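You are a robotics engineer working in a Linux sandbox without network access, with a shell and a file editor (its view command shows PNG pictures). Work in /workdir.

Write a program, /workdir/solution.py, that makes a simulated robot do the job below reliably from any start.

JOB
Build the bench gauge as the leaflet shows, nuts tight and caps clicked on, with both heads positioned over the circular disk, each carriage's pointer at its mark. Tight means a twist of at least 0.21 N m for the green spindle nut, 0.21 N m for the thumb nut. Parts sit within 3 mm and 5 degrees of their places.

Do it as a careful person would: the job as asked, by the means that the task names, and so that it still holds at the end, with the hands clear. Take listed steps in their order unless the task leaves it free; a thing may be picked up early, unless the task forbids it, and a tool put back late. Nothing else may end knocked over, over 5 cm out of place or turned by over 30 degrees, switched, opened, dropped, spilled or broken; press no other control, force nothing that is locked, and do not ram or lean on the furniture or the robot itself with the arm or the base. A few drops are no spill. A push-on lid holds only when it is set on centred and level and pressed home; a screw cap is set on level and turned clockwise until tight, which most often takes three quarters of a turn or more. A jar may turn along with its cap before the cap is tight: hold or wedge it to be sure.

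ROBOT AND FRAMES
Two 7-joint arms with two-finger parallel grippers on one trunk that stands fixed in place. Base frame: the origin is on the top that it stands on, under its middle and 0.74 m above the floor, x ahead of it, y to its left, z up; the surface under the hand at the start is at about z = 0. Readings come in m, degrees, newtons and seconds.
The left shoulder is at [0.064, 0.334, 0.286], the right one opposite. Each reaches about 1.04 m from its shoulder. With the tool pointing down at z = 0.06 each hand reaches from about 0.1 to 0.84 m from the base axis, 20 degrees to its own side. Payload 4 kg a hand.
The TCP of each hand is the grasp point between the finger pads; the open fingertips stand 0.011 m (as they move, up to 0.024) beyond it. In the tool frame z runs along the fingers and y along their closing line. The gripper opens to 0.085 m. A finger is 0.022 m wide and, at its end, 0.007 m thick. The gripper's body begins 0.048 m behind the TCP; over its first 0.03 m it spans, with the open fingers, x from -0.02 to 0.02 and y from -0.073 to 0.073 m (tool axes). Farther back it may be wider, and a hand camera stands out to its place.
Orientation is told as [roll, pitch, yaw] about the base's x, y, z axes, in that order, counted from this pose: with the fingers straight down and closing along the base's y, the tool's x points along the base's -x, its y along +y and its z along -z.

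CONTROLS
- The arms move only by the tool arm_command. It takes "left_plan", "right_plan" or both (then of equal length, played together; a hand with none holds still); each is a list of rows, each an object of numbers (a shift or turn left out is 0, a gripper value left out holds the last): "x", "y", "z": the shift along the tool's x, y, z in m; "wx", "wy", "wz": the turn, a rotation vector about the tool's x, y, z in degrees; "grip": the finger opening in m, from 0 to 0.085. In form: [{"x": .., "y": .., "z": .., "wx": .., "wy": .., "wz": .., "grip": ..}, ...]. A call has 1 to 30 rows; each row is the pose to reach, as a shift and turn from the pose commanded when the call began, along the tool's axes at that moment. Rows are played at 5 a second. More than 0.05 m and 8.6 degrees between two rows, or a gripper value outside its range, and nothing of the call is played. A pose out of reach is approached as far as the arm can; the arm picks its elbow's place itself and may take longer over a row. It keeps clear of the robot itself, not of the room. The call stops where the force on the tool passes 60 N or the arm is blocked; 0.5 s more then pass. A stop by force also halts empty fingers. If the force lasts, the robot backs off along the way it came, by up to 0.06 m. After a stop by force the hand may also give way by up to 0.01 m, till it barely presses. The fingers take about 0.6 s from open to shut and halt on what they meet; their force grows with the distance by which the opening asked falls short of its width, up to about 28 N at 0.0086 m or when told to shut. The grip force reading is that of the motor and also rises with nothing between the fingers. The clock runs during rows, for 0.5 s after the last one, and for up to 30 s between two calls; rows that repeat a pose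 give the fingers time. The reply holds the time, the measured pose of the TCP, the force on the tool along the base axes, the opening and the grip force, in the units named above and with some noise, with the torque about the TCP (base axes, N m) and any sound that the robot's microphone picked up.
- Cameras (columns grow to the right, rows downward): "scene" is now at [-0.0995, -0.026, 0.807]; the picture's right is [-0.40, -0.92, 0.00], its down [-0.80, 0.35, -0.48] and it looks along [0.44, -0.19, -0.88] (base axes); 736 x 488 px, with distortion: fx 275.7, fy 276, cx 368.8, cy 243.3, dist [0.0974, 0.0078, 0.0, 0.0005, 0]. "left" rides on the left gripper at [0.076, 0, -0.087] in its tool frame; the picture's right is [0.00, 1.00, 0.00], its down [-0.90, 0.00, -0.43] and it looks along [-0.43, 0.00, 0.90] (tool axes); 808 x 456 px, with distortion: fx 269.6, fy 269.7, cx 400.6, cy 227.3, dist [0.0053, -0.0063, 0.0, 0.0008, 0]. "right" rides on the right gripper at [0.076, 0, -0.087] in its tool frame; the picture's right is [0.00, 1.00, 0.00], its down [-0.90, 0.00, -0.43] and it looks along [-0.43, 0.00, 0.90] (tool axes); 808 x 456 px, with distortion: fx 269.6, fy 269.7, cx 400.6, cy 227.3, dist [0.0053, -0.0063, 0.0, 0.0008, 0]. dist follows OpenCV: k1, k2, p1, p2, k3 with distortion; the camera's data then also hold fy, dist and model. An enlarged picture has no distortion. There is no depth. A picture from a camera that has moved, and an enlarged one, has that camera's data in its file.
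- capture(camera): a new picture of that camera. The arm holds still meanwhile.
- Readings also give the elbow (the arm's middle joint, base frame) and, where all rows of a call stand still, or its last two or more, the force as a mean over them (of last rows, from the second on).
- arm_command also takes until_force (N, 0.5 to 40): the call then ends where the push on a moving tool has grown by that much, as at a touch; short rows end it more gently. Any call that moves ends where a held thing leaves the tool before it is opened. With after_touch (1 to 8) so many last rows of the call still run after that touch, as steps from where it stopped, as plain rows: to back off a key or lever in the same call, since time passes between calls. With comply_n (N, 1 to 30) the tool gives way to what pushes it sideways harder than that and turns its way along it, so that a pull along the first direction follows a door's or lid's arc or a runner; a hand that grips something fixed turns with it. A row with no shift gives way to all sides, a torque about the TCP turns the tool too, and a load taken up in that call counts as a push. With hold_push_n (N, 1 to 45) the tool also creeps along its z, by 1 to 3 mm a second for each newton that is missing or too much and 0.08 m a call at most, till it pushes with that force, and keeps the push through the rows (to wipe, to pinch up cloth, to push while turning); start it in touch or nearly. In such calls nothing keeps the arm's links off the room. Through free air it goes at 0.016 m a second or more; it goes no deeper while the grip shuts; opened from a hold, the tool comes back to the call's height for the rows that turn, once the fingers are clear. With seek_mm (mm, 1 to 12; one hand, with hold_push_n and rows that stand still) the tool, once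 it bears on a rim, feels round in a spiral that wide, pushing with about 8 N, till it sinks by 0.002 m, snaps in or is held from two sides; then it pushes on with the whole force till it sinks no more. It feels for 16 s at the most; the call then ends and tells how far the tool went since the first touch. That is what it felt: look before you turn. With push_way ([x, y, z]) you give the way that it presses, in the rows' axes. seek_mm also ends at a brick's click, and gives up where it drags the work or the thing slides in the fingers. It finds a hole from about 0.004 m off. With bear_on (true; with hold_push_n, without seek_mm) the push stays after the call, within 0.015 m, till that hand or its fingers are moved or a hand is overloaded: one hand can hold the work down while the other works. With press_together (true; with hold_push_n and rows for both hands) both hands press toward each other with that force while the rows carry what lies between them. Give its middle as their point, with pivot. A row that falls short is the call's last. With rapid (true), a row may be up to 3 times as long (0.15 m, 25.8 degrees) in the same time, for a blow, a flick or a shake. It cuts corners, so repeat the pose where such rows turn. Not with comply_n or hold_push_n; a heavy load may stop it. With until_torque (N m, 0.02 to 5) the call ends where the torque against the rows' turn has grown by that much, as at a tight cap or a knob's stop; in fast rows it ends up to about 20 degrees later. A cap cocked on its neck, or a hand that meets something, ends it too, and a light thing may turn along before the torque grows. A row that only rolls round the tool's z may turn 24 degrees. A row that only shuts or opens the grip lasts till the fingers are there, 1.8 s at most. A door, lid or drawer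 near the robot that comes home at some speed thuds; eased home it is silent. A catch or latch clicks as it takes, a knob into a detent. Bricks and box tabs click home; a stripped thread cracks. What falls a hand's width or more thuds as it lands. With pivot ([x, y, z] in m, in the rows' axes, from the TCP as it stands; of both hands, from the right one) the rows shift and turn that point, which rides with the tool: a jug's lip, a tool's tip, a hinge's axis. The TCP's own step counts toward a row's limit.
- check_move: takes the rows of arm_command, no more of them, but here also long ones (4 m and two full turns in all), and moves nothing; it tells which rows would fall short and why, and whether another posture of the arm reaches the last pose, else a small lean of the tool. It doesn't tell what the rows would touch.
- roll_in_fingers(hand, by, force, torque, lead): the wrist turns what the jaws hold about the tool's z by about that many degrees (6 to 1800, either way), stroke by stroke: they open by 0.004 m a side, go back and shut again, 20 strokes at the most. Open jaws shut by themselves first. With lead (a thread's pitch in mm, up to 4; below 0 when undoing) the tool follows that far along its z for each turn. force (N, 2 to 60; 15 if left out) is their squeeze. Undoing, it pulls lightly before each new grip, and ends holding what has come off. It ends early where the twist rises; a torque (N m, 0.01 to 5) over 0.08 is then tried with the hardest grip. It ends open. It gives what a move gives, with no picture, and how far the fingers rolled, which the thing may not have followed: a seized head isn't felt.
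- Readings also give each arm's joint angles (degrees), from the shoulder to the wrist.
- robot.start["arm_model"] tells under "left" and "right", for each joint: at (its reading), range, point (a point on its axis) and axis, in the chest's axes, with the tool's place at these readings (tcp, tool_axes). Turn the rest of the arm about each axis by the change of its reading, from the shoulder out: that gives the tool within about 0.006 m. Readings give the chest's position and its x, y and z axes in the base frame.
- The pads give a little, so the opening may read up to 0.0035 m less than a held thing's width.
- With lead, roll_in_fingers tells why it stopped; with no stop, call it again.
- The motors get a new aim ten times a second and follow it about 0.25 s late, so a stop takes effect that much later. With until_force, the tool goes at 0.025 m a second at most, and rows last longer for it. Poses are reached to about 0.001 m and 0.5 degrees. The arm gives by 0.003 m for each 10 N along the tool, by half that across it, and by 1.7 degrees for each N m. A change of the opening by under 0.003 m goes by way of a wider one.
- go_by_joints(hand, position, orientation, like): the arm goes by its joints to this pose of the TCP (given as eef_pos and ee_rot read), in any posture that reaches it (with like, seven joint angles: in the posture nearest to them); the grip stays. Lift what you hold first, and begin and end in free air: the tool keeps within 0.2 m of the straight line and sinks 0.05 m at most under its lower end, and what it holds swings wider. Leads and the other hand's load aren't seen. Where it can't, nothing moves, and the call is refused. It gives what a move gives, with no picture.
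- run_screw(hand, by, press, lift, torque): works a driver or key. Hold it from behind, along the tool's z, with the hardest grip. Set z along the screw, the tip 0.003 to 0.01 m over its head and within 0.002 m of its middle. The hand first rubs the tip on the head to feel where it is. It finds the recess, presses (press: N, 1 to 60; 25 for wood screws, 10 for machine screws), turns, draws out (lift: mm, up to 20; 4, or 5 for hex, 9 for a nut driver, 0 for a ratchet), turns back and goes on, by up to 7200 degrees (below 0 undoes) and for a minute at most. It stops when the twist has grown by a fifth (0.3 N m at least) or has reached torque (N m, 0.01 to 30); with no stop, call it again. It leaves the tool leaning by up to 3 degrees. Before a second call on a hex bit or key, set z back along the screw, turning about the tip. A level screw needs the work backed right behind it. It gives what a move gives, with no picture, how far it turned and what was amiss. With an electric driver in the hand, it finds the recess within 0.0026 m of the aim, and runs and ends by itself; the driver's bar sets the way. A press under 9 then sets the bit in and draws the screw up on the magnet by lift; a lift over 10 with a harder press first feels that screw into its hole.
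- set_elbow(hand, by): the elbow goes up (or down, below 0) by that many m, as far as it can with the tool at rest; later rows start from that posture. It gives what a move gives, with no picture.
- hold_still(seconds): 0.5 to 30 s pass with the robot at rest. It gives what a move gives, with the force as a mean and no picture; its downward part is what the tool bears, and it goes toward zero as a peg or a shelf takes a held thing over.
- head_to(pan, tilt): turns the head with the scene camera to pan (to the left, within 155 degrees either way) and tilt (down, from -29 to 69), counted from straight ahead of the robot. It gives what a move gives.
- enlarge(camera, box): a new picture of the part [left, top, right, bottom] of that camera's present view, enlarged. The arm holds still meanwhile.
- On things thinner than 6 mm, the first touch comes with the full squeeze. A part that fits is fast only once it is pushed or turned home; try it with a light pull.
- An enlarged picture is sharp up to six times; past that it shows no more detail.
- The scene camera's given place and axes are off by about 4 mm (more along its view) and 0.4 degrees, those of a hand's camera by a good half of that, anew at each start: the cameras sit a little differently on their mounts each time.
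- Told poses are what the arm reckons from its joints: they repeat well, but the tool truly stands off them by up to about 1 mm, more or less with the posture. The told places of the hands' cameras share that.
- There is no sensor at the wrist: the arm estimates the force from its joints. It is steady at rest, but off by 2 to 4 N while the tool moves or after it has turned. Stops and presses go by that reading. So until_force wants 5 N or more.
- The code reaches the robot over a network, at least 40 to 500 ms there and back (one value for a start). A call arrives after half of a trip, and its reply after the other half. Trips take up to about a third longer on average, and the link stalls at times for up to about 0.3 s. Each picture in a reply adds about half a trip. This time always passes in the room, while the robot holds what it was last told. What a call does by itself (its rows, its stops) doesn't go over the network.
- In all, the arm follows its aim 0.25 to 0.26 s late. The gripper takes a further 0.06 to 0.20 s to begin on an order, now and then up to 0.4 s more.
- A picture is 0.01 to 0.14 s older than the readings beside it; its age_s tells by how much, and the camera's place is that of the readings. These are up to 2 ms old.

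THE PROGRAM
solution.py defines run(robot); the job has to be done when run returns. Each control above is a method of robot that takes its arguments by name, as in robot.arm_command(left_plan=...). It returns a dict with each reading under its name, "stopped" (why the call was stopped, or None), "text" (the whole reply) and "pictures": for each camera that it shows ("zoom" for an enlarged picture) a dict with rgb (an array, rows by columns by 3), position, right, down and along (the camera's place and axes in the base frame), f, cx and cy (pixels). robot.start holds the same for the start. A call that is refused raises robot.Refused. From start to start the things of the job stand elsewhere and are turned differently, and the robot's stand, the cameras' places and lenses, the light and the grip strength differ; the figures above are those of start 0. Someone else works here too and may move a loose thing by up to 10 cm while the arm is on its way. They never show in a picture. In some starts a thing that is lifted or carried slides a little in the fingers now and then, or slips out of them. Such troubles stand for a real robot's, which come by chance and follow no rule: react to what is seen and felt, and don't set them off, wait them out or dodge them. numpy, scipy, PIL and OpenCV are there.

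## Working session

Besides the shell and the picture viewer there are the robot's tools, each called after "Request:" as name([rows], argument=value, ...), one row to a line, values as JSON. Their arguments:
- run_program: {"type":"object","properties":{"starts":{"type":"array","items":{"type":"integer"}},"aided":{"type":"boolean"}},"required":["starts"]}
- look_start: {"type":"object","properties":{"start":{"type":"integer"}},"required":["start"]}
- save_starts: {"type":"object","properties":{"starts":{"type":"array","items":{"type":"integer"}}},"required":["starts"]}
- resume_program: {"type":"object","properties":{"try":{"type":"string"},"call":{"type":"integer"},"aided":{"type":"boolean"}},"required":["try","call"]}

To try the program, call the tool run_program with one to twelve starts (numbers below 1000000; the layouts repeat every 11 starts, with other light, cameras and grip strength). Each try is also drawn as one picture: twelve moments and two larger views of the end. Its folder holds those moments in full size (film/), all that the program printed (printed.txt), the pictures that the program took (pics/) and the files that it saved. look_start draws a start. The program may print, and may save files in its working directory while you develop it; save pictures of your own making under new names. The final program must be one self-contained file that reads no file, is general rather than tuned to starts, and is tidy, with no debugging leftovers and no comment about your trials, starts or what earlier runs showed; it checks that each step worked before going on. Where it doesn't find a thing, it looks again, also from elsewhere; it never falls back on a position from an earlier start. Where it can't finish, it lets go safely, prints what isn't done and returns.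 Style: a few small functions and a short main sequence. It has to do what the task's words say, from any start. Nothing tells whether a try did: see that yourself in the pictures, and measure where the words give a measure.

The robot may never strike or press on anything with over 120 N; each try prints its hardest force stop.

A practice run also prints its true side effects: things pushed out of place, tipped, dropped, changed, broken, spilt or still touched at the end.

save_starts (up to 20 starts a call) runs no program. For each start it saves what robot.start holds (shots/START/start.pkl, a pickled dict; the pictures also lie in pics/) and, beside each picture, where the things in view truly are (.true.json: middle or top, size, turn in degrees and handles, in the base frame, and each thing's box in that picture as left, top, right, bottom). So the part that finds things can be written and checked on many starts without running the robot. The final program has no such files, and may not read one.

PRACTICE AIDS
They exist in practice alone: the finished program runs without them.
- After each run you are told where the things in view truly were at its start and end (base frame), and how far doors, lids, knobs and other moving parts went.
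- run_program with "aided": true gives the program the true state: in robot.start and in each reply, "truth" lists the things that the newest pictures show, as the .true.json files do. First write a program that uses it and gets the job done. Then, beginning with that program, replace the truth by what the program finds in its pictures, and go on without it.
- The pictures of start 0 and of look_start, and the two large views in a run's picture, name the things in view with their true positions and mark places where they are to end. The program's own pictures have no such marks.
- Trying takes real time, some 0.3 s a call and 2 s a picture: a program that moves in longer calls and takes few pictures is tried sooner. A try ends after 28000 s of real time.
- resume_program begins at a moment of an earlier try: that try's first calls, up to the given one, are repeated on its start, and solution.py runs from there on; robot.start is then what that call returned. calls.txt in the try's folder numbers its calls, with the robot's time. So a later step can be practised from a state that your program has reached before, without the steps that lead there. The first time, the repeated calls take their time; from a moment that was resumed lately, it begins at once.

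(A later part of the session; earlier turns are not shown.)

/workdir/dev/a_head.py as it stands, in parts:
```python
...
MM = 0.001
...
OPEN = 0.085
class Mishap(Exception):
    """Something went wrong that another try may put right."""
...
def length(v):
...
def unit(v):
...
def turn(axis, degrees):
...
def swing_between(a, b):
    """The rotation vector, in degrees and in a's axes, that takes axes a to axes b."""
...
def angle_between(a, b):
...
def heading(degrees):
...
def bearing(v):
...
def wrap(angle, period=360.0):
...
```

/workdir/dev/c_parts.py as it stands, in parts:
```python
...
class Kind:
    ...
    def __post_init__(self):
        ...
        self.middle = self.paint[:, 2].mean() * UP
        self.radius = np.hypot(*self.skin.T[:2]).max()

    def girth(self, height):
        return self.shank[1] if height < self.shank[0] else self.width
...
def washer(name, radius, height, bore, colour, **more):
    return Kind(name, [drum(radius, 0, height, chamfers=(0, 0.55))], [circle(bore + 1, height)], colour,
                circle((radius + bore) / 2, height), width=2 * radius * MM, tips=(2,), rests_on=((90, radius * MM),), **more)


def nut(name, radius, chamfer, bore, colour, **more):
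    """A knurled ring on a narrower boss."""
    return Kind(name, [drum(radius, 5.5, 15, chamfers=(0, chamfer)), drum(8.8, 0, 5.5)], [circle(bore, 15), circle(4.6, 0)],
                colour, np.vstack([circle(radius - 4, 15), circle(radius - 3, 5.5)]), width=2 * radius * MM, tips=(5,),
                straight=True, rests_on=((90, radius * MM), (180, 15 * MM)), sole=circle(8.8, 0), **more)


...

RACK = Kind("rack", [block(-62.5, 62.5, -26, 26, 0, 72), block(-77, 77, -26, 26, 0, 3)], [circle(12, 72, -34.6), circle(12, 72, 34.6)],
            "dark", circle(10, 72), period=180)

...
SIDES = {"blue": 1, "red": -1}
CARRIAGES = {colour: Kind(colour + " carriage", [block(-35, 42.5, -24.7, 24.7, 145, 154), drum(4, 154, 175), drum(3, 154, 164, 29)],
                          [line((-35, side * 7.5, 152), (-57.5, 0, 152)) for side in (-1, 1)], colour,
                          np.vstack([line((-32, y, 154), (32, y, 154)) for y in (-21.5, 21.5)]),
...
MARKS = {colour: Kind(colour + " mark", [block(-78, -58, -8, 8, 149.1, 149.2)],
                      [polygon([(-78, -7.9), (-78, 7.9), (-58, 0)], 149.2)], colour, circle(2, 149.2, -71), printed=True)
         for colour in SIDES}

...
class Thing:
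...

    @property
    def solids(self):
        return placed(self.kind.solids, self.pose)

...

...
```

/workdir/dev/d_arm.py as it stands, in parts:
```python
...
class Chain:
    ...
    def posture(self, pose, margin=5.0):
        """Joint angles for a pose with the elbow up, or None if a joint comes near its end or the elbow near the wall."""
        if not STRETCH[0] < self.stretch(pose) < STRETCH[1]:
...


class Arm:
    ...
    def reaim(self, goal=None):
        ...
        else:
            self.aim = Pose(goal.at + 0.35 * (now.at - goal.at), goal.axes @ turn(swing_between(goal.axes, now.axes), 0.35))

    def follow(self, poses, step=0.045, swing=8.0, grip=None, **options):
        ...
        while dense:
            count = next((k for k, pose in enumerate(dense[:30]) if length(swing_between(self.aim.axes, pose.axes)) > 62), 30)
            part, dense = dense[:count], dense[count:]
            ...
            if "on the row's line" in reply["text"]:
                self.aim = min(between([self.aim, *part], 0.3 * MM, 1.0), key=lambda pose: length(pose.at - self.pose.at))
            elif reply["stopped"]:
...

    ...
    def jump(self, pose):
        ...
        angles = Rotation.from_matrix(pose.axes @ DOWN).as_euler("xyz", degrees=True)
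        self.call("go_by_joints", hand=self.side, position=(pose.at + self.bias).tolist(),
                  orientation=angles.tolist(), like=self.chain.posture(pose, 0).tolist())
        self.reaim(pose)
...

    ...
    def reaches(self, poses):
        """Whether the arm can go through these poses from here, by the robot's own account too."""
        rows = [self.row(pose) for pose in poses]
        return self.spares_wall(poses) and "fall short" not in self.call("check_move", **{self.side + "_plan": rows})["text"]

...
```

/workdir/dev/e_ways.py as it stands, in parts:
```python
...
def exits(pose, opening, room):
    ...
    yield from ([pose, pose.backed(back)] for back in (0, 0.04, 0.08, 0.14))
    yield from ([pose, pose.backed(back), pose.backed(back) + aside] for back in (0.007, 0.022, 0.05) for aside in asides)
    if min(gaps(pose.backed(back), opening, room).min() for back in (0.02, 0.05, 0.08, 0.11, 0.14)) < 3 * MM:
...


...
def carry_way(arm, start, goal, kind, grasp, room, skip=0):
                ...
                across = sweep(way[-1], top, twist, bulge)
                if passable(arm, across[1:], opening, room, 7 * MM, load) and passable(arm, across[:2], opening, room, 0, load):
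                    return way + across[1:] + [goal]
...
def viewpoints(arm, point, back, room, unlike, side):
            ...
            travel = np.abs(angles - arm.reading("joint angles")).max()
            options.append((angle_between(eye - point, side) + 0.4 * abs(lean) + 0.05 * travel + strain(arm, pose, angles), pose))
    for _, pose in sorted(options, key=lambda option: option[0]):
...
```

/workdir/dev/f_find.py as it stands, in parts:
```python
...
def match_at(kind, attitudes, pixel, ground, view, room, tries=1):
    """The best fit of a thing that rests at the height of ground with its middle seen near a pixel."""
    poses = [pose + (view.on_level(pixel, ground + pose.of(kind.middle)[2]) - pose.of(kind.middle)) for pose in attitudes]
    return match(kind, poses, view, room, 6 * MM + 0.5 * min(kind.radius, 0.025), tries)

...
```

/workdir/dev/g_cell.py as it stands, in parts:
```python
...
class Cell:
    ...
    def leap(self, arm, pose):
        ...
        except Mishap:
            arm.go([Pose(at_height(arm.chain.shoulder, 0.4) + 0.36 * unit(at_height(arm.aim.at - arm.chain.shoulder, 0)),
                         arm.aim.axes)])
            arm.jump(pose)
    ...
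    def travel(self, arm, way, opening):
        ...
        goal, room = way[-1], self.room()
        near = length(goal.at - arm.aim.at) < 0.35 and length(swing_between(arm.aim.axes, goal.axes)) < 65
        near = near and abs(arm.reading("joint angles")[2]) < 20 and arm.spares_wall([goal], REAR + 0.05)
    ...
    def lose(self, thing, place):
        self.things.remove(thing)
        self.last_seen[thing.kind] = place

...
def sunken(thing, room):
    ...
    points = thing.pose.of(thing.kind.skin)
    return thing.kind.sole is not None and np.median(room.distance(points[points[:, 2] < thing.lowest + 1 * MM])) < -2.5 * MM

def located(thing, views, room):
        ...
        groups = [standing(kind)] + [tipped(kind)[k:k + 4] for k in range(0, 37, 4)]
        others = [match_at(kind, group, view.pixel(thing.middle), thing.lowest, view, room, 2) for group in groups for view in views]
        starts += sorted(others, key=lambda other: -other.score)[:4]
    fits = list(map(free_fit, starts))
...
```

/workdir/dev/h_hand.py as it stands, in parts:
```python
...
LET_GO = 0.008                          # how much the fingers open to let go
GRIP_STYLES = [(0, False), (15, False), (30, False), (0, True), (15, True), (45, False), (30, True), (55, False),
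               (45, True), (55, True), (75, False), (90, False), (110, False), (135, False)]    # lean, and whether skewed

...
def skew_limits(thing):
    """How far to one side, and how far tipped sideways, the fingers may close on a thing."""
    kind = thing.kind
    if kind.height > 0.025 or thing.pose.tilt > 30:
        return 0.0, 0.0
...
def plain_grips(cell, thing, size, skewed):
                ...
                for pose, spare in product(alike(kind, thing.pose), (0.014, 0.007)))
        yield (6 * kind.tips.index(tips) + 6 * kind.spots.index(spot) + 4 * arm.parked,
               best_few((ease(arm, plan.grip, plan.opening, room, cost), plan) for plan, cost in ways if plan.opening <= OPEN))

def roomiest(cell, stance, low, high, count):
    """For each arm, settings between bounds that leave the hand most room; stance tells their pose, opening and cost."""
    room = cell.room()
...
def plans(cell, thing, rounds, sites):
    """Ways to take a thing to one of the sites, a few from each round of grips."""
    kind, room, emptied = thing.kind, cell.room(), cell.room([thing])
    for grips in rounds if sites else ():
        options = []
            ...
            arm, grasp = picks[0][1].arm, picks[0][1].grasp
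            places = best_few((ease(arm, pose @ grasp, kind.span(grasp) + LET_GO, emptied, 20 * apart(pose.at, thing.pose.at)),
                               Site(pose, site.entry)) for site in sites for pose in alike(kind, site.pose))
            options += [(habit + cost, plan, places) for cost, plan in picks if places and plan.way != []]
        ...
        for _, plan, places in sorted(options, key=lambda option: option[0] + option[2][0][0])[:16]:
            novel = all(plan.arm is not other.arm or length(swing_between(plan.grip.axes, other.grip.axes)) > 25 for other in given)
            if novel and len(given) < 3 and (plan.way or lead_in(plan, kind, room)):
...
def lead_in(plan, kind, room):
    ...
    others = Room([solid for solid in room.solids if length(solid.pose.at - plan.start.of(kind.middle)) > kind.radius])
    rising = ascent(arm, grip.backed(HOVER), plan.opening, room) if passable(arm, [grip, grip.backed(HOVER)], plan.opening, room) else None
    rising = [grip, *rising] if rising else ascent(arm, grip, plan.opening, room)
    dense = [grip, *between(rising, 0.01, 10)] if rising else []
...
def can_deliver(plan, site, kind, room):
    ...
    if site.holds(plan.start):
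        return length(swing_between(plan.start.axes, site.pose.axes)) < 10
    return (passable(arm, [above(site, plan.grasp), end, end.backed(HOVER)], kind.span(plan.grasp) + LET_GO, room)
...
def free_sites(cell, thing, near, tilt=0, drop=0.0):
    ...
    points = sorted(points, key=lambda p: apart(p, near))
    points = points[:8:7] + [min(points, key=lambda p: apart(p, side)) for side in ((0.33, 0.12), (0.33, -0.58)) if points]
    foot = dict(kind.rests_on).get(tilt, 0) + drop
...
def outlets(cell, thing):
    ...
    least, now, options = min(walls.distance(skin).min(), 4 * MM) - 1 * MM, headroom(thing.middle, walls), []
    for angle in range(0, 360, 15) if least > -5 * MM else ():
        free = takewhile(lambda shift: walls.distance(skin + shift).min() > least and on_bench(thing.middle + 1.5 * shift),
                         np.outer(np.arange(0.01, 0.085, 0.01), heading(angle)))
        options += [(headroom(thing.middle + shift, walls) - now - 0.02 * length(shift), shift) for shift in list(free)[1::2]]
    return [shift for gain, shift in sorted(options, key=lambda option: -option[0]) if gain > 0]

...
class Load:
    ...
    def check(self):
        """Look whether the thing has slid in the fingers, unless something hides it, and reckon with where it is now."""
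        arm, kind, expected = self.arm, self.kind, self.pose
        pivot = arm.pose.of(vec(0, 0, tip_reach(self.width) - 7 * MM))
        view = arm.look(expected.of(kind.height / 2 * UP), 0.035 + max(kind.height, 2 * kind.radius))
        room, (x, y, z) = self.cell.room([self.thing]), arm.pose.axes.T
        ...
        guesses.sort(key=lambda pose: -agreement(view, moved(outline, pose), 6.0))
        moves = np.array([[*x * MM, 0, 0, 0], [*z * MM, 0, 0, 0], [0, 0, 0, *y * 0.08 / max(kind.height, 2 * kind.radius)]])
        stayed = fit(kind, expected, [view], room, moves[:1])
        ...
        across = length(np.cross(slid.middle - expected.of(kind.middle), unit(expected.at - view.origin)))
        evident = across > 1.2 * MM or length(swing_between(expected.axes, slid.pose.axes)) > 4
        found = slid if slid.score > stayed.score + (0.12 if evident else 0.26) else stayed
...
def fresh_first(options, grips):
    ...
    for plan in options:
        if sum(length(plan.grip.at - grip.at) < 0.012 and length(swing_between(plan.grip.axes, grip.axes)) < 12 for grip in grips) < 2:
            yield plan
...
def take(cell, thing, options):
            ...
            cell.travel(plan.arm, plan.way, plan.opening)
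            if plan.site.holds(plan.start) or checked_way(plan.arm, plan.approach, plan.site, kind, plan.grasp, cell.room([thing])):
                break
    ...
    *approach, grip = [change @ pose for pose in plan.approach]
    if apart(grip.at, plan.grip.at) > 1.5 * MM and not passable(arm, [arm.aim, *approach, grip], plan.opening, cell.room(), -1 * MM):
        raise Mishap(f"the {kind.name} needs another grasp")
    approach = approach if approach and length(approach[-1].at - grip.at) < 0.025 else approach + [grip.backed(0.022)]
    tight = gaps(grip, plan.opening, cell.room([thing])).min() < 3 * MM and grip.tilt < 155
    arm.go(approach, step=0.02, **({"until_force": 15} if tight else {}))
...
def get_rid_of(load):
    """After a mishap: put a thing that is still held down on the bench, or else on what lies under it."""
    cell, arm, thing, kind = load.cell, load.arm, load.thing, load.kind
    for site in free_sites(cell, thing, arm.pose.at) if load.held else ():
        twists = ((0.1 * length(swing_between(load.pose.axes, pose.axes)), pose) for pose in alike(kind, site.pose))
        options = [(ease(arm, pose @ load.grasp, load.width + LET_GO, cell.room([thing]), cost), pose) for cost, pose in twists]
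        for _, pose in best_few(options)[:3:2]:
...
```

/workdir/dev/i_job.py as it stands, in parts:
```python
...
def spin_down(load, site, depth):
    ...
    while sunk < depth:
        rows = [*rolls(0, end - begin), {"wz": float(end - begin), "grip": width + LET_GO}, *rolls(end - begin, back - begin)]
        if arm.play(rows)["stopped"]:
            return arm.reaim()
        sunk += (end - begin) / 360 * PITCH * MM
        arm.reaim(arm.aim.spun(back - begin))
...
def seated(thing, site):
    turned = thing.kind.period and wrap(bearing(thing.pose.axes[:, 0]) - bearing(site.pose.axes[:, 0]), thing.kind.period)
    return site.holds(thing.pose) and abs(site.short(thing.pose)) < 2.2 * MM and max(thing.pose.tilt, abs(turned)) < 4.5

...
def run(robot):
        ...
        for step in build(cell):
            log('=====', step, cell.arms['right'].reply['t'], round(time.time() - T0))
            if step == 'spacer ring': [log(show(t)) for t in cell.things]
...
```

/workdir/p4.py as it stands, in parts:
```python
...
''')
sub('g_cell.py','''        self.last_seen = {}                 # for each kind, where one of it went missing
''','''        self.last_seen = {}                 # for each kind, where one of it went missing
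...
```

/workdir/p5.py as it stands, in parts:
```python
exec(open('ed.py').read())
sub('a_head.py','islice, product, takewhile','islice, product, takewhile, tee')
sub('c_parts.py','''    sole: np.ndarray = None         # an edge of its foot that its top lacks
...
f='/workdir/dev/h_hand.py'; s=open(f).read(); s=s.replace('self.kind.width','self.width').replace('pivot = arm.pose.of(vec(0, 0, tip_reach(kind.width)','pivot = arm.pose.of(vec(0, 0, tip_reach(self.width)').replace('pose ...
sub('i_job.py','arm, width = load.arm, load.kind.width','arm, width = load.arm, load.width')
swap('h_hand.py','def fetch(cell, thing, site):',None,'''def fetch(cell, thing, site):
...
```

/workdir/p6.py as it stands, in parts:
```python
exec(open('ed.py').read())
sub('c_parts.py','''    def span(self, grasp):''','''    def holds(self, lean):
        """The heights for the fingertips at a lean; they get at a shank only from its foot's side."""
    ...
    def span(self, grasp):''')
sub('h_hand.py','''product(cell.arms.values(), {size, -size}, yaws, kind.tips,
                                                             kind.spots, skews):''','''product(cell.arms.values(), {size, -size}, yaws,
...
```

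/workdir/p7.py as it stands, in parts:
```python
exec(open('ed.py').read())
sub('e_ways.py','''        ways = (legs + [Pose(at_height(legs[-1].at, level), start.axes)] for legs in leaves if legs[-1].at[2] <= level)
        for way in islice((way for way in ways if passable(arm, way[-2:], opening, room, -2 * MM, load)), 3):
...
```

```bash
cd /workdir; cat > e_wrap.py <<'EOF'
exec(open('ed.py').read())
sub('c_parts.py','''                circle((radius + bore) / 2, height), width=2 * radius * MM, tips=(2,), rests_on=((90, radius * MM),), **more)''',
'''                circle((radius + bore) / 2, height), width=2 * radius * MM, tips=(2,),
                rests_on=((90, radius * MM),), **more)''')
sub('c_parts.py','''    return Kind(name, [drum(radius, 5.5, 15, chamfers=(0, chamfer)), drum(8.8, 0, 5.5)], [circle(bore, 15), circle(4.6, 0)],
                colour, np.vstack([circle(radius - 4, 15), circle(radius - 3, 5.5)]), width=2 * radius * MM, tips=(5,),
''','''    solids = [drum(radius, 5.5, 15, chamfers=(0, chamfer)), drum(8.8, 0, 5.5)]
    return Kind(name, solids, [circle(bore, 15), circle(4.6, 0)], colour,
                np.vstack([circle(radius - 4, 15), circle(radius - 3, 5.5)]), width=2 * radius * MM, tips=(5,),
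''')
sub('c_parts.py','''block(-77, 77, -26, 26, 0, 3)], [circle(12, 72, -34.6), circle(12, 72, 34.6)],
            "dark", circle''','''block(-77, 77, -26, 26, 0, 3)],
            [circle(12, 72, -34.6), circle(12, 72, 34.6)], "dark", circle''')
sub('c_parts.py','''Kind(colour + " carriage", [block(''','''Kind(colour + " carriage",
                          [block(''')
sub('c_parts.py','''circle(2, 149.2, -71), printed=True)
         for colour''','''circle(2, 149.2, -71),
                      printed=True) for colour''')
sub('d_arm.py','''"""Joint angles for a pose with the elbow up, or None if a joint comes near its end or the elbow near the wall."""''',
'''"""Joint angles for a pose with the elbow up; None if a joint nears its end or the elbow the wall."""''')
sub('d_arm.py','''            self.aim = Pose(goal.at + 0.35 * (now.at - goal.at), goal.axes @ turn(swing_between(goal.axes, now.axes), 0.35))''',
'''            spin = swing_between(goal.axes, now.axes)
            self.aim = Pose(goal.at + 0.35 * (now.at - goal.at), goal.axes @ turn(spin, 0.35))''')
sub('d_arm.py','''            count = next((k for k, pose in enumerate(dense[:30]) if length(swing_between(self.aim.axes, pose.axes)) > 62), 30)''',
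'''            count = next((k for k, pose in enumerate(dense[:30]) if self.aim.degrees_to(pose) > 62), 30)''')
sub('a_head.py','''    @property
    def tilt(self):''','''    def degrees_to(self, other):
        return length(swing_between(self.axes, other.axes))

    @property
    def tilt(self):''')
sub('d_arm.py','''                self.aim = min(between([self.aim, *part], 0.3 * MM, 1.0), key=lambda pose: length(pose.at - self.pose.at))''',
'''                track = between([self.aim, *part], 0.3 * MM, 1.0)
                self.aim = min(track, key=lambda pose: length(pose.at - self.pose.at))''')
sub('d_arm.py','''        rows = [self.row(pose) for pose in poses]
        return self.spares_wall(poses) and "fall short" not in self.call("check_move", **{self.side + "_plan": rows})["text"]''',
'''        plan = {self.side + "_plan": [self.row(pose) for pose in poses]}
        return self.spares_wall(poses) and "fall short" not in self.call("check_move", **plan)["text"]''')
sub('d_arm.py','''        self.call("go_by_joints", hand=self.side, position=(pose.at + self.bias).tolist(),
                  orientation=angles.tolist(), like=self.chain.posture(pose, 0).tolist())''',
'''        posture = self.chain.posture(pose, 0)
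        if posture is None:
            raise Mishap(f"the {self.side} arm has no good posture there")
        self.call("go_by_joints", hand=self.side, position=(pose.at + self.bias).tolist(),
                  orientation=angles.tolist(), like=posture.tolist())''')
sub('e_ways.py','''    yield from ([pose, pose.backed(back), pose.backed(back) + aside] for back in (0.007, 0.022, 0.05) for aside in asides)''',
'''    yield from ([pose, out, out + aside] for out in map(pose.backed, (0.007, 0.022, 0.05)) for aside in asides)''')
sub('e_ways.py','''                if passable(arm, across[1:], opening, room, 7 * MM, load) and passable(arm, across[:2], opening, room, 0, load):''',
'''                if (passable(arm, across[1:], opening, room, 7 * MM, load)
                        and passable(arm, across[:2], opening, room, 0, load)):''')
sub('e_ways.py','''            options.append((angle_between(eye - point, side) + 0.4 * abs(lean) + 0.05 * travel + strain(arm, pose, angles), pose))''',
'''            cost = angle_between(eye - point, side) + 0.4 * abs(lean) + 0.05 * travel + strain(arm, pose, angles)
            options.append((cost, pose))''')
sub('f_find.py','''    poses = [pose + (view.on_level(pixel, ground + pose.of(kind.middle)[2]) - pose.of(kind.middle)) for pose in attitudes]''',
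'''    poses = [pose + (view.on_level(pixel, ground + pose.of(kind.middle)[2]) - pose.of(kind.middle))
             for pose in attitudes]''')
sub('g_cell.py','''            arm.go([Pose(at_height(arm.chain.shoulder, 0.4) + 0.36 * unit(at_height(arm.aim.at - arm.chain.shoulder, 0)),
                         arm.aim.axes)])''','''            outward = unit(at_height(arm.aim.at - arm.chain.shoulder, 0))
            arm.go([Pose(at_height(arm.chain.shoulder, 0.4) + 0.36 * outward, arm.aim.axes)])''')
sub('g_cell.py','''    return thing.kind.sole is not None and np.median(room.distance(points[points[:, 2] < thing.lowest + 1 * MM])) < -2.5 * MM''',
'''    lowest = points[points[:, 2] < thing.lowest + 1 * MM]
    return thing.kind.sole is not None and np.median(room.distance(lowest)) < -2.5 * MM''')
sub('g_cell.py','''thing.lowest, view, room, 2) for group in groups for view in views]''','''thing.lowest, view, room, 2)
                  for group in groups for view in views]''')
sub('g_cell.py','''        self.things.remove(thing)
''','''        self.things = [other for other in self.things if other is not thing]
''')
sub('g_cell.py','''length(swing_between(arm.aim.axes, goal.axes)) < 65''','''arm.aim.degrees_to(goal) < 65''')
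sub('h_hand.py','''GRIP_STYLES = [(0, False), (15, False), (30, False), (0, True), (15, True), (45, False), (30, True), (55, False),
               (45, True), (55, True), (75, False), (90, False), (110, False), (135, False)]    # lean, and whether skewed''',
'''# How far the hand leans, and whether it closes on the thing askew.
GRIP_STYLES = [(0, False), (15, False), (30, False), (0, True), (15, True), (45, False), (30, True), (55, False),
               (45, True), (55, True), (75, False), (90, False), (110, False), (135, False)]''')
sub('h_hand.py','''        yield (6 * kind.tips.index(tips) + 6 * kind.spots.index(spot) + 4 * arm.parked,
               best_few((ease(arm, plan.grip, plan.opening, room, cost), plan) for plan, cost in ways if plan.opening <= OPEN))''',
'''        picks = ((ease(arm, plan.grip, plan.opening, room, cost), plan) for plan, cost in ways if plan.opening <= OPEN)
        yield 6 * kind.tips.index(tips) + 6 * kind.spots.index(spot) + 4 * arm.parked, best_few(picks)''')
sub('h_hand.py','''"""For each arm, settings between bounds that leave the hand most room; stance tells their pose, opening and cost."""''',
'''"""For each arm, settings within bounds that leave the hand most room; stance tells pose, opening and cost."""''')
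sub('h_hand.py','''            places = best_few((ease(arm, pose @ grasp, kind.span(grasp) + LET_GO, emptied, 20 * apart(pose.at, thing.pose.at)),
''','''            opening = kind.span(grasp) + LET_GO
            places = best_few((ease(arm, pose @ grasp, opening, emptied, 20 * apart(pose.at, thing.pose.at)),
''')
sub('h_hand.py','''length(swing_between(plan.grip.axes, other.grip.axes)) > 25''','''plan.grip.degrees_to(other.grip) > 25''')
sub('h_hand.py','''    rising = ascent(arm, grip.backed(HOVER), plan.opening, room) if passable(arm, [grip, grip.backed(HOVER)], plan.opening, room) else None
''','''    hover = grip.backed(HOVER)
    rising = passable(arm, [grip, hover], plan.opening, room) and ascent(arm, hover, plan.opening, room)
''')
sub('h_hand.py','''length(swing_between(plan.start.axes, site.pose.axes)) < 10''','''plan.start.degrees_to(site.pose) < 10''')
sub('h_hand.py','''    points = points[:8:7] + [min(points, key=lambda p: apart(p, side)) for side in ((0.33, 0.12), (0.33, -0.58)) if points]''',
'''    points = points[:8:7] + [min(points, key=lambda p: apart(p, (0.33, y))) for y in (0.12, -0.58) if points]''')
sub('h_hand.py','''    for angle in range(0, 360, 15) if least > -5 * MM else ():
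        free = takewhile(lambda shift: walls.distance(skin + shift).min() > least and on_bench(thing.middle + 1.5 * shift),
                         np.outer(np.arange(0.01, 0.085, 0.01), heading(angle)))
        options += [(headroom(thing.middle + shift, walls) - now - 0.02 * length(shift), shift) for shift in list(free)[1::2]]
''','''
    def free(shift):
        return walls.distance(skin + shift).min() > least and on_bench(thing.middle + 1.5 * shift)

    for angle in range(0, 360, 15) if least > -5 * MM else ():
        shifts = list(takewhile(free, np.outer(np.arange(0.01, 0.085, 0.01), heading(angle))))[1::2]
        options += [(headroom(thing.middle + shift, walls) - now - 0.02 * length(shift), shift) for shift in shifts]
''')
sub('h_hand.py','''"""Look whether the thing has slid in the fingers, unless something hides it, and reckon with where it is now."""''',
'''"""Look whether the thing has slid in the fingers, unless it is hidden, and reckon with where it is now."""''')
sub('h_hand.py','''        moves = np.array([[*x * MM, 0, 0, 0], [*z * MM, 0, 0, 0], [0, 0, 0, *y * 0.08 / max(kind.height, 2 * kind.radius)]])''',
'''        moves = np.array([[*x * MM, 0, 0, 0], [*z * MM, 0, 0, 0], [0, 0, 0, *y * 0.08 / kind.size]])''')
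sub('h_hand.py','''length(swing_between(expected.axes, slid.pose.axes)) > 4''','''expected.degrees_to(slid.pose) > 4''')
sub('h_hand.py','''        if sum(length(plan.grip.at - grip.at) < 0.012 and length(swing_between(plan.grip.axes, grip.axes)) < 12 for grip in grips) < 2:''',
'''        if sum(length(plan.grip.at - grip.at) < 0.012 and plan.grip.degrees_to(grip) < 12 for grip in grips) < 2:''')
sub('h_hand.py','''    kind = thing.kind
    for plan in islice(fresh_first''','''    kind, room, emptied = thing.kind, cell.room(), cell.room([thing])
    for plan in islice(fresh_first''')
sub('h_hand.py','''            if plan.site.holds(plan.start) or checked_way(plan.arm, plan.approach, plan.site, kind, plan.grasp, cell.room([thing])):''',
'''            if (plan.site.holds(plan.start)
                    or checked_way(plan.arm, plan.approach, plan.site, kind, plan.grasp, emptied)):''')
sub('h_hand.py','''    if apart(grip.at, plan.grip.at) > 1.5 * MM and not passable(arm, [arm.aim, *approach, grip], plan.opening, cell.room(), -1 * MM):''',
'''    if (apart(grip.at, plan.grip.at) > 1.5 * MM
            and not passable(arm, [arm.aim, *approach, grip], plan.opening, cell.room(), -1 * MM)):''')
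sub('h_hand.py','''    kind, room, emptied = thing.kind, cell.room(), cell.room([thing])
    for plan in islice(fresh_first''','''    kind, emptied = thing.kind, cell.room([thing])
    for plan in islice(fresh_first''')
sub('h_hand.py','''gaps(grip, plan.opening, cell.room([thing])).min() < 3''','''gaps(grip, plan.opening, emptied).min() < 3''')
sub('h_hand.py','''        twists = ((0.1 * length(swing_between(load.pose.axes, pose.axes)), pose) for pose in alike(kind, site.pose))
        options = [(ease(arm, pose @ load.grasp, load.width + LET_GO, cell.room([thing]), cost), pose) for cost, pose in twists]''',
'''        options = [(ease(arm, pose @ load.grasp, load.width + LET_GO, room, 0.1 * load.pose.degrees_to(pose)), pose)
                   for pose in alike(kind, site.pose)]''')
sub('h_hand.py','''    cell, arm, thing, kind = load.cell, load.arm, load.thing, load.kind
    for site in free_sites(cell, thing, arm.pose.at) if load.held else ():''','''    arm, kind, room = load.arm, load.kind, load.cell.room([load.thing])
    for site in free_sites(load.cell, load.thing, arm.pose.at) if load.held else ():''')
sub('i_job.py','''        rows = [*rolls(0, end - begin), {"wz": float(end - begin), "grip": width + LET_GO}, *rolls(end - begin, back - begin)]
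        if arm.play(rows)["stopped"]:
            return arm.reaim()
        sunk += (end - begin) / 360 * PITCH * MM''','''        stroke = float(end - begin)
        rows = [*rolls(0, stroke), {"wz": stroke, "grip": width + LET_GO}, *rolls(stroke, back - begin)]
        if arm.play(rows)["stopped"]:
            return arm.reaim()
        sunk += stroke / 360 * PITCH * MM''')
sub('i_job.py','''    turned = thing.kind.period and wrap(bearing(thing.pose.axes[:, 0]) - bearing(site.pose.axes[:, 0]), thing.kind.period)
    return site.holds(thing.pose) and abs(site.short(thing.pose)) < 2.2 * MM and max(thing.pose.tilt, abs(turned)) < 4.5''',
'''    pose, period = thing.pose, thing.kind.period
    turned = period and wrap(bearing(pose.axes[:, 0]) - bearing(site.pose.axes[:, 0]), period)
    return site.holds(pose) and abs(site.short(pose)) < 2.2 * MM and max(pose.tilt, abs(turned)) < 4.5''')
sub('c_parts.py','''        self.radius = np.hypot(*self.skin.T[:2]).max()
''','''        self.radius = np.hypot(*self.skin.T[:2]).max()
        self.size = max(self.height, 2 * self.radius)
''')
import re,glob
for f in glob.glob('/workdir/dev/[d-k]_*.py'):
    s=open(f).read(); s2=s.replace('max(kind.height, 2 * kind.radius)','kind.size'); open(f,'w').write(s2)
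sub('i_job.py','''            log('=====', step,''','''            print("Next:", step)
            log('=====', step,''')
EOF
python e_wrap.py
cat > fin.sh <<'EOF'
#!/bin/bash
# builds the clean solution.py
cd /workdir
cat dev/[a-k]_*.py | grep -v -E "^\s*(log\(|if found: log\(|if step == 'spacer ring'|except Exception: traceback)" > solution.py
python -m pyflakes solution.py; python -m py_compile solution.py && wc -l solution.py; awk 'length>120 {print FNR": "length}' solution.py; grep -n "log(\|show(" solution.py | grep -v np.log
EOF
chmod +x fin.sh; ./fin.sh; tail -30 solution.py; python -c "import pyflakes; print(pyflakes.__version__)"; python -m pycodestyle --version
```

```text
2130 solution.py
    carriages = [set_carriage(cell, colour) for colour in SIDES]
    yield "brackets"
    brackets = [fit_part(cell, BRACKET, carriage, (34.7, 0, 154), 21) for carriage in carriages]
    yield "thumb nuts"
    for colour, bracket in zip(SIDES, brackets):
        fit_part(cell, THUMB_NUT, bracket, (-34.7, 0, 12), 11, screw_on)
        set_carriage(cell, colour, 1.2 * MM)
    yield "heads"
    heads = [fit_part(cell, kind, bracket, (40.8, 0, -50), 62) for kind, bracket in zip(HEADS, brackets)]
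    yield "caps"
    for kind, head in zip(CAPS, heads):
        fit_part(cell, kind, head, (0, 0, head.kind.height / MM - PEG), PEG + 1, click_on)
    yield "last check of the pointers"
    for colour in SIDES:
        set_carriage(cell, colour, 1.5 * MM)


def run(robot):
    cell, step = Cell(robot), "finding the parts"
    try:
        for step in build(cell):
            print("Next:", step)
        print("The gauge is built.")
    except (Failed, Mishap) as trouble:
        print(f"Not done: {step} and all that follows, because {trouble}.")
    for arm in cell.arms.values():
        try:
            cell.park(arm)
        except Mishap as mishap:
            print(mishap)
python3.13: No module named pyflakes
Traceback (most recent call last):
  File "<string>", line 1, in <module>
    import pyflakes; print(pyflakes.__version__)
    ^^^^^^^^^^^^^^^
ModuleNotFoundError: No module named 'pyflakes'
python3.13: No module named pycodestyle
```

```bash
cd /workdir; cat > lint.py <<'EOF'
import ast, symtable, builtins, re, sys
src=open('solution.py').read(); top=symtable.symtable(src,'s','exec')
glob={s.get_name() for s in top.get_symbols() if s.is_assigned() or s.is_imported() or s.is_namespace()}|set(dir(builtins))
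def used_below(t,name):
    return any(any(s.get_name()==name and s.is_free() for s in c.get_symbols()) or used_below(c,name) for c in t.get_children())
def walk(t):
    for s in t.get_symbols():
        n=s.get_name()
        if s.is_global() and s.is_referenced() and n not in glob: print('undefined',n,'in',t.get_name())
        if t.get_type()=='function' and s.is_local() and not s.is_referenced() and not used_below(t,n) and n not in('_','self','.0'): print('unused local',n,'in',t.get_name())
    for c in t.get_children(): walk(c)
walk(top)
names=set()
for node in ast.walk(ast.parse(src)):
    if isinstance(node,(ast.FunctionDef,ast.ClassDef)): names.add(node.name)
names|={s.get_name() for s in top.get_symbols() if s.is_assigned() or s.is_imported()}
for n in sorted(names):
    if len(re.findall(r'\b'+re.escape(n)+r'\b',src))<2 and not n.startswith('__'): print('unused',n)
EOF
sed -i 's/python -m pyflakes solution.py;/python lint.py;/' fin.sh; ./fin.sh; cat pt14.py; head -30 plan_test.py
```

```text
unused local spacing in skin
unused local pose in placed
unused local z in polygon
unused local o in search
unused local blur in misfit
unused local now in misfit
unused local lean in holds
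unused local spread in outline
unused local radius in shoulders
unused local bottom in shoulders
unused local gap in finger_solids
unused local tip in finger_solids
unused local gap in finger_edges
unused local back in finger_edges
unused local grip in follow
unused local level in overhead
unused local wanted in overhead
unused local bulge in sweep
unused local tilt in sweep
unused local across in sweep
unused local sitting in carry_way
unused local room in fit
unused local pixel in match_at
unused local ground in match_at
unused local ground in leads
unused local area in leads
unused local top in leads
unused local robot in __init__
unused local without in room
unused local kind in all
unused local seen in finger_sights
unused local habit in plans
unused local k in lead_in
unused local room in free_sites
unused local right in free_sites
unused local foot in free_sites
unused local now in outlets
unused local pivot in check
unused local change in take
unused local room in get_rid_of
2130 solution.py
exec(open('plan_test.py').read().split("if __name__")[0])
def any_plan(c,t,site):
    t0=time.time(); r,*cp=tee(grip_rounds(c,t),6); how='direct'
    p=next(plans(c,t,islice(r,1 if t.kind.straight else None),[site]),None)
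    if not p:
        for j,(r,s) in enumerate(zip(cp,stopovers(c,t))):
            p=next(plans(c,t,r,s),None); how=f'stop{j}'
            if p: break
    print(t.kind.name,np.round(t.pose.at*1000),p and (how,p.arm.side,round(180-p.grasp.tilt),np.round(p.grasp.of(0.016*UP)*1000),round(p.opening,3)),round(time.time()-t0,1),flush=True)
for x,y,yaw in ((233,144.5,-89.5),(245.7,134.8,-125),(251,153,-110),(269,144,-126),(400,100,30)):
    c=cellfor(-0.17); t=Thing(ARM_HEAD,Pose(vec(x,y,10)*MM,turn(UP,yaw)@turn(Y,85))); c.things.append(t)
    c.things.append(Thing(RACK,Pose(vec(0.1835,0.1556,0)).spun(90)))
    any_plan(c,t,on(c.gauge,0,-42,104,62))
for k,p in ((ARM_HEAD,(228,144,0)),(SENSOR_HEAD,(212,248,0))):
    c=cellfor(-0.17); t=Thing(k,Pose(vec(*p)*MM)); c.things+=[t,Thing(RACK,Pose(vec(0.1835,0.1556,0)).spun(90))]; any_plan(c,t,on(c.gauge,0,-42,104,62))
exec(open('off.py').read())
def show(t): return f'{t.kind.name} {np.round(t.pose.at*1000,1)} yaw {bearing(t.pose.axes[:,0]):.1f} tilt {t.pose.tilt:.1f} s {t.score:.2f}'
log=print
NAMES={'brass spacer ring':RING,'small turntable':TURNTABLE,'disk rest':REST,'small circular disk':DISK,'clamp collar':COLLAR,'green spindle nut':GREEN_NUT,'head bracket':BRACKET,'thumb nut':THUMB_NUT,'small sensor head':SENSOR_HEAD,'small arm head':ARM_HEAD,'filter cap':FILTER_CAP,'lamp cap':LAMP_CAP}
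class Rb: start=pickle.load(open('/workdir/shots/0/start.pkl','rb'))
def cellfor(yc):
    c=Cell(Rb); c.gauge=Pose(vec(.3245,yc,0))
    for col,s in SIDES.items(): c.things.append(Thing(CARRIAGES[col],Pose(vec(.2485,yc+s*0.04,0)),1,True))
    return c
def on(g,x,y,z,e): return Site(Pose(g.of(vec(x,y,z)*MM)),e*MM)
def tr(kind,x,y,yaw,yc,site,tilt=0):
    c=cellfor(yc)
    foot=dict(kind.rests_on).get(tilt,0)
    t=Thing(kind,Pose(vec(x,y,foot),turn(UP,yaw)@turn(Y,tilt))); c.things.append(t)
    if kind is REST:
        for k in c.things[:2]: k.pose=k.pose+np.sign(k.pose.at[1]-yc)*0.095*Y
    g=c.gauge; s={'rest':on(g,-48.5,0,60,9),'br':on(g,-41.3,-40,155,20),'nut':on(g,-76,-40,167,10),'head':on(g,0,-40,105,62),'cap':on(g,0,-40,205,10)}[site]
    t0=time.time(); p=next(plans(c,t,[s],kind.straight),None); how='direct'
    if p is None: p=next(plans(c,t,free_sites(c,t,t.pose.at)),None); how='reloc'
    if p is None and kind.rests_on: p=next(plans(c,t,free_sites(c,t,t.pose.at,kind.rests_on[0][0],0.011)),None); how='lay'
    if p is None: print(kind.name,x,y,'NONE',round(time.time()-t0,1)); return
    g=p.grip; e=p.site.pose@p.grasp
    print(kind.name,x,y,how,p.arm.side,'lean',round(180-p.grasp.tilt),'grasp',np.round(p.grasp.at*1000),'yaw',round(bearing(g.axes[:,1])-90),'->',round(bearing(e.axes[:,1])-90),round(p.opening,3),'skew',p.skew.at[1].round(3),round(p.skew.tilt),'gap',round(1000*c.room().distance(g.of(hand_points(round(p.opening,3))[1])).min()),'legs',len(p.approach),len(p.way),round(time.time()-t0,1))
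if __name__=='__main__':
  for a in [(.138,-.385,90,-.22),(.131,-.166,84,-.22),(.131,-.166,264,-.22)]: tr(BRACKET,*a,'br')
  for a in [(.083,-.247,0,-.22),(.152,-.256,0,-.27),(.084,-.404,0,-.27),(.145,-.262,0,-.22),(.096,-.241,0,-.22)]: tr(REST,*a,'rest')
  tr(THUMB_NUT,.146,-.127,0,-.22,'nut');tr(THUMB_NUT,.453,.233,0,-.17,'nut');tr(THUMB_NUT,.152,-.042,0,-.22,'nut')
  tr(SENSOR_HEAD,.247,.256,140,-.22,'head',78.3)
  tr(REST,.4,-.5,30,-.22,'rest',90);tr(REST,.4,-.5,30,-.22,'rest',180);tr(LAMP_CAP,.45,-.3,30,-.22,'cap',90)
```

```bash
cd /workdir; sed -i "/unused local/d" lint.py; timeout 300 python pt14.py; ./fin.sh; cp solution.py old/final_033.py; cp -r dev old/dev_033
```

```text
arm head [233. 144.  10.] ('stop1', 'right', 105, array([-3.,  0., 97.]), np.float64(0.039)) 9.3
arm head [246. 135.  10.] None 7.0
arm head [251. 153.  10.] ('stop1', 'left', 127, array([-8.,  2., 29.]), np.float64(0.029)) 7.5
arm head [269. 144.  10.] ('stop1', 'left', 110, array([ 4.,  0., 31.]), 0.029) 9.0
arm head [400. 100.  10.] ('direct', 'left', 45, array([-3.,  0., 87.]), 0.046) 44.6
arm head [228. 144.   0.] ('direct', 'right', 0, array([ 0.,  0., 83.]), 0.046) 1.5
sensor head [212. 248.   0.] ('direct', 'right', 0, array([ 0.,  0., 73.]), 0.058) 1.1
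2130 solution.py
```

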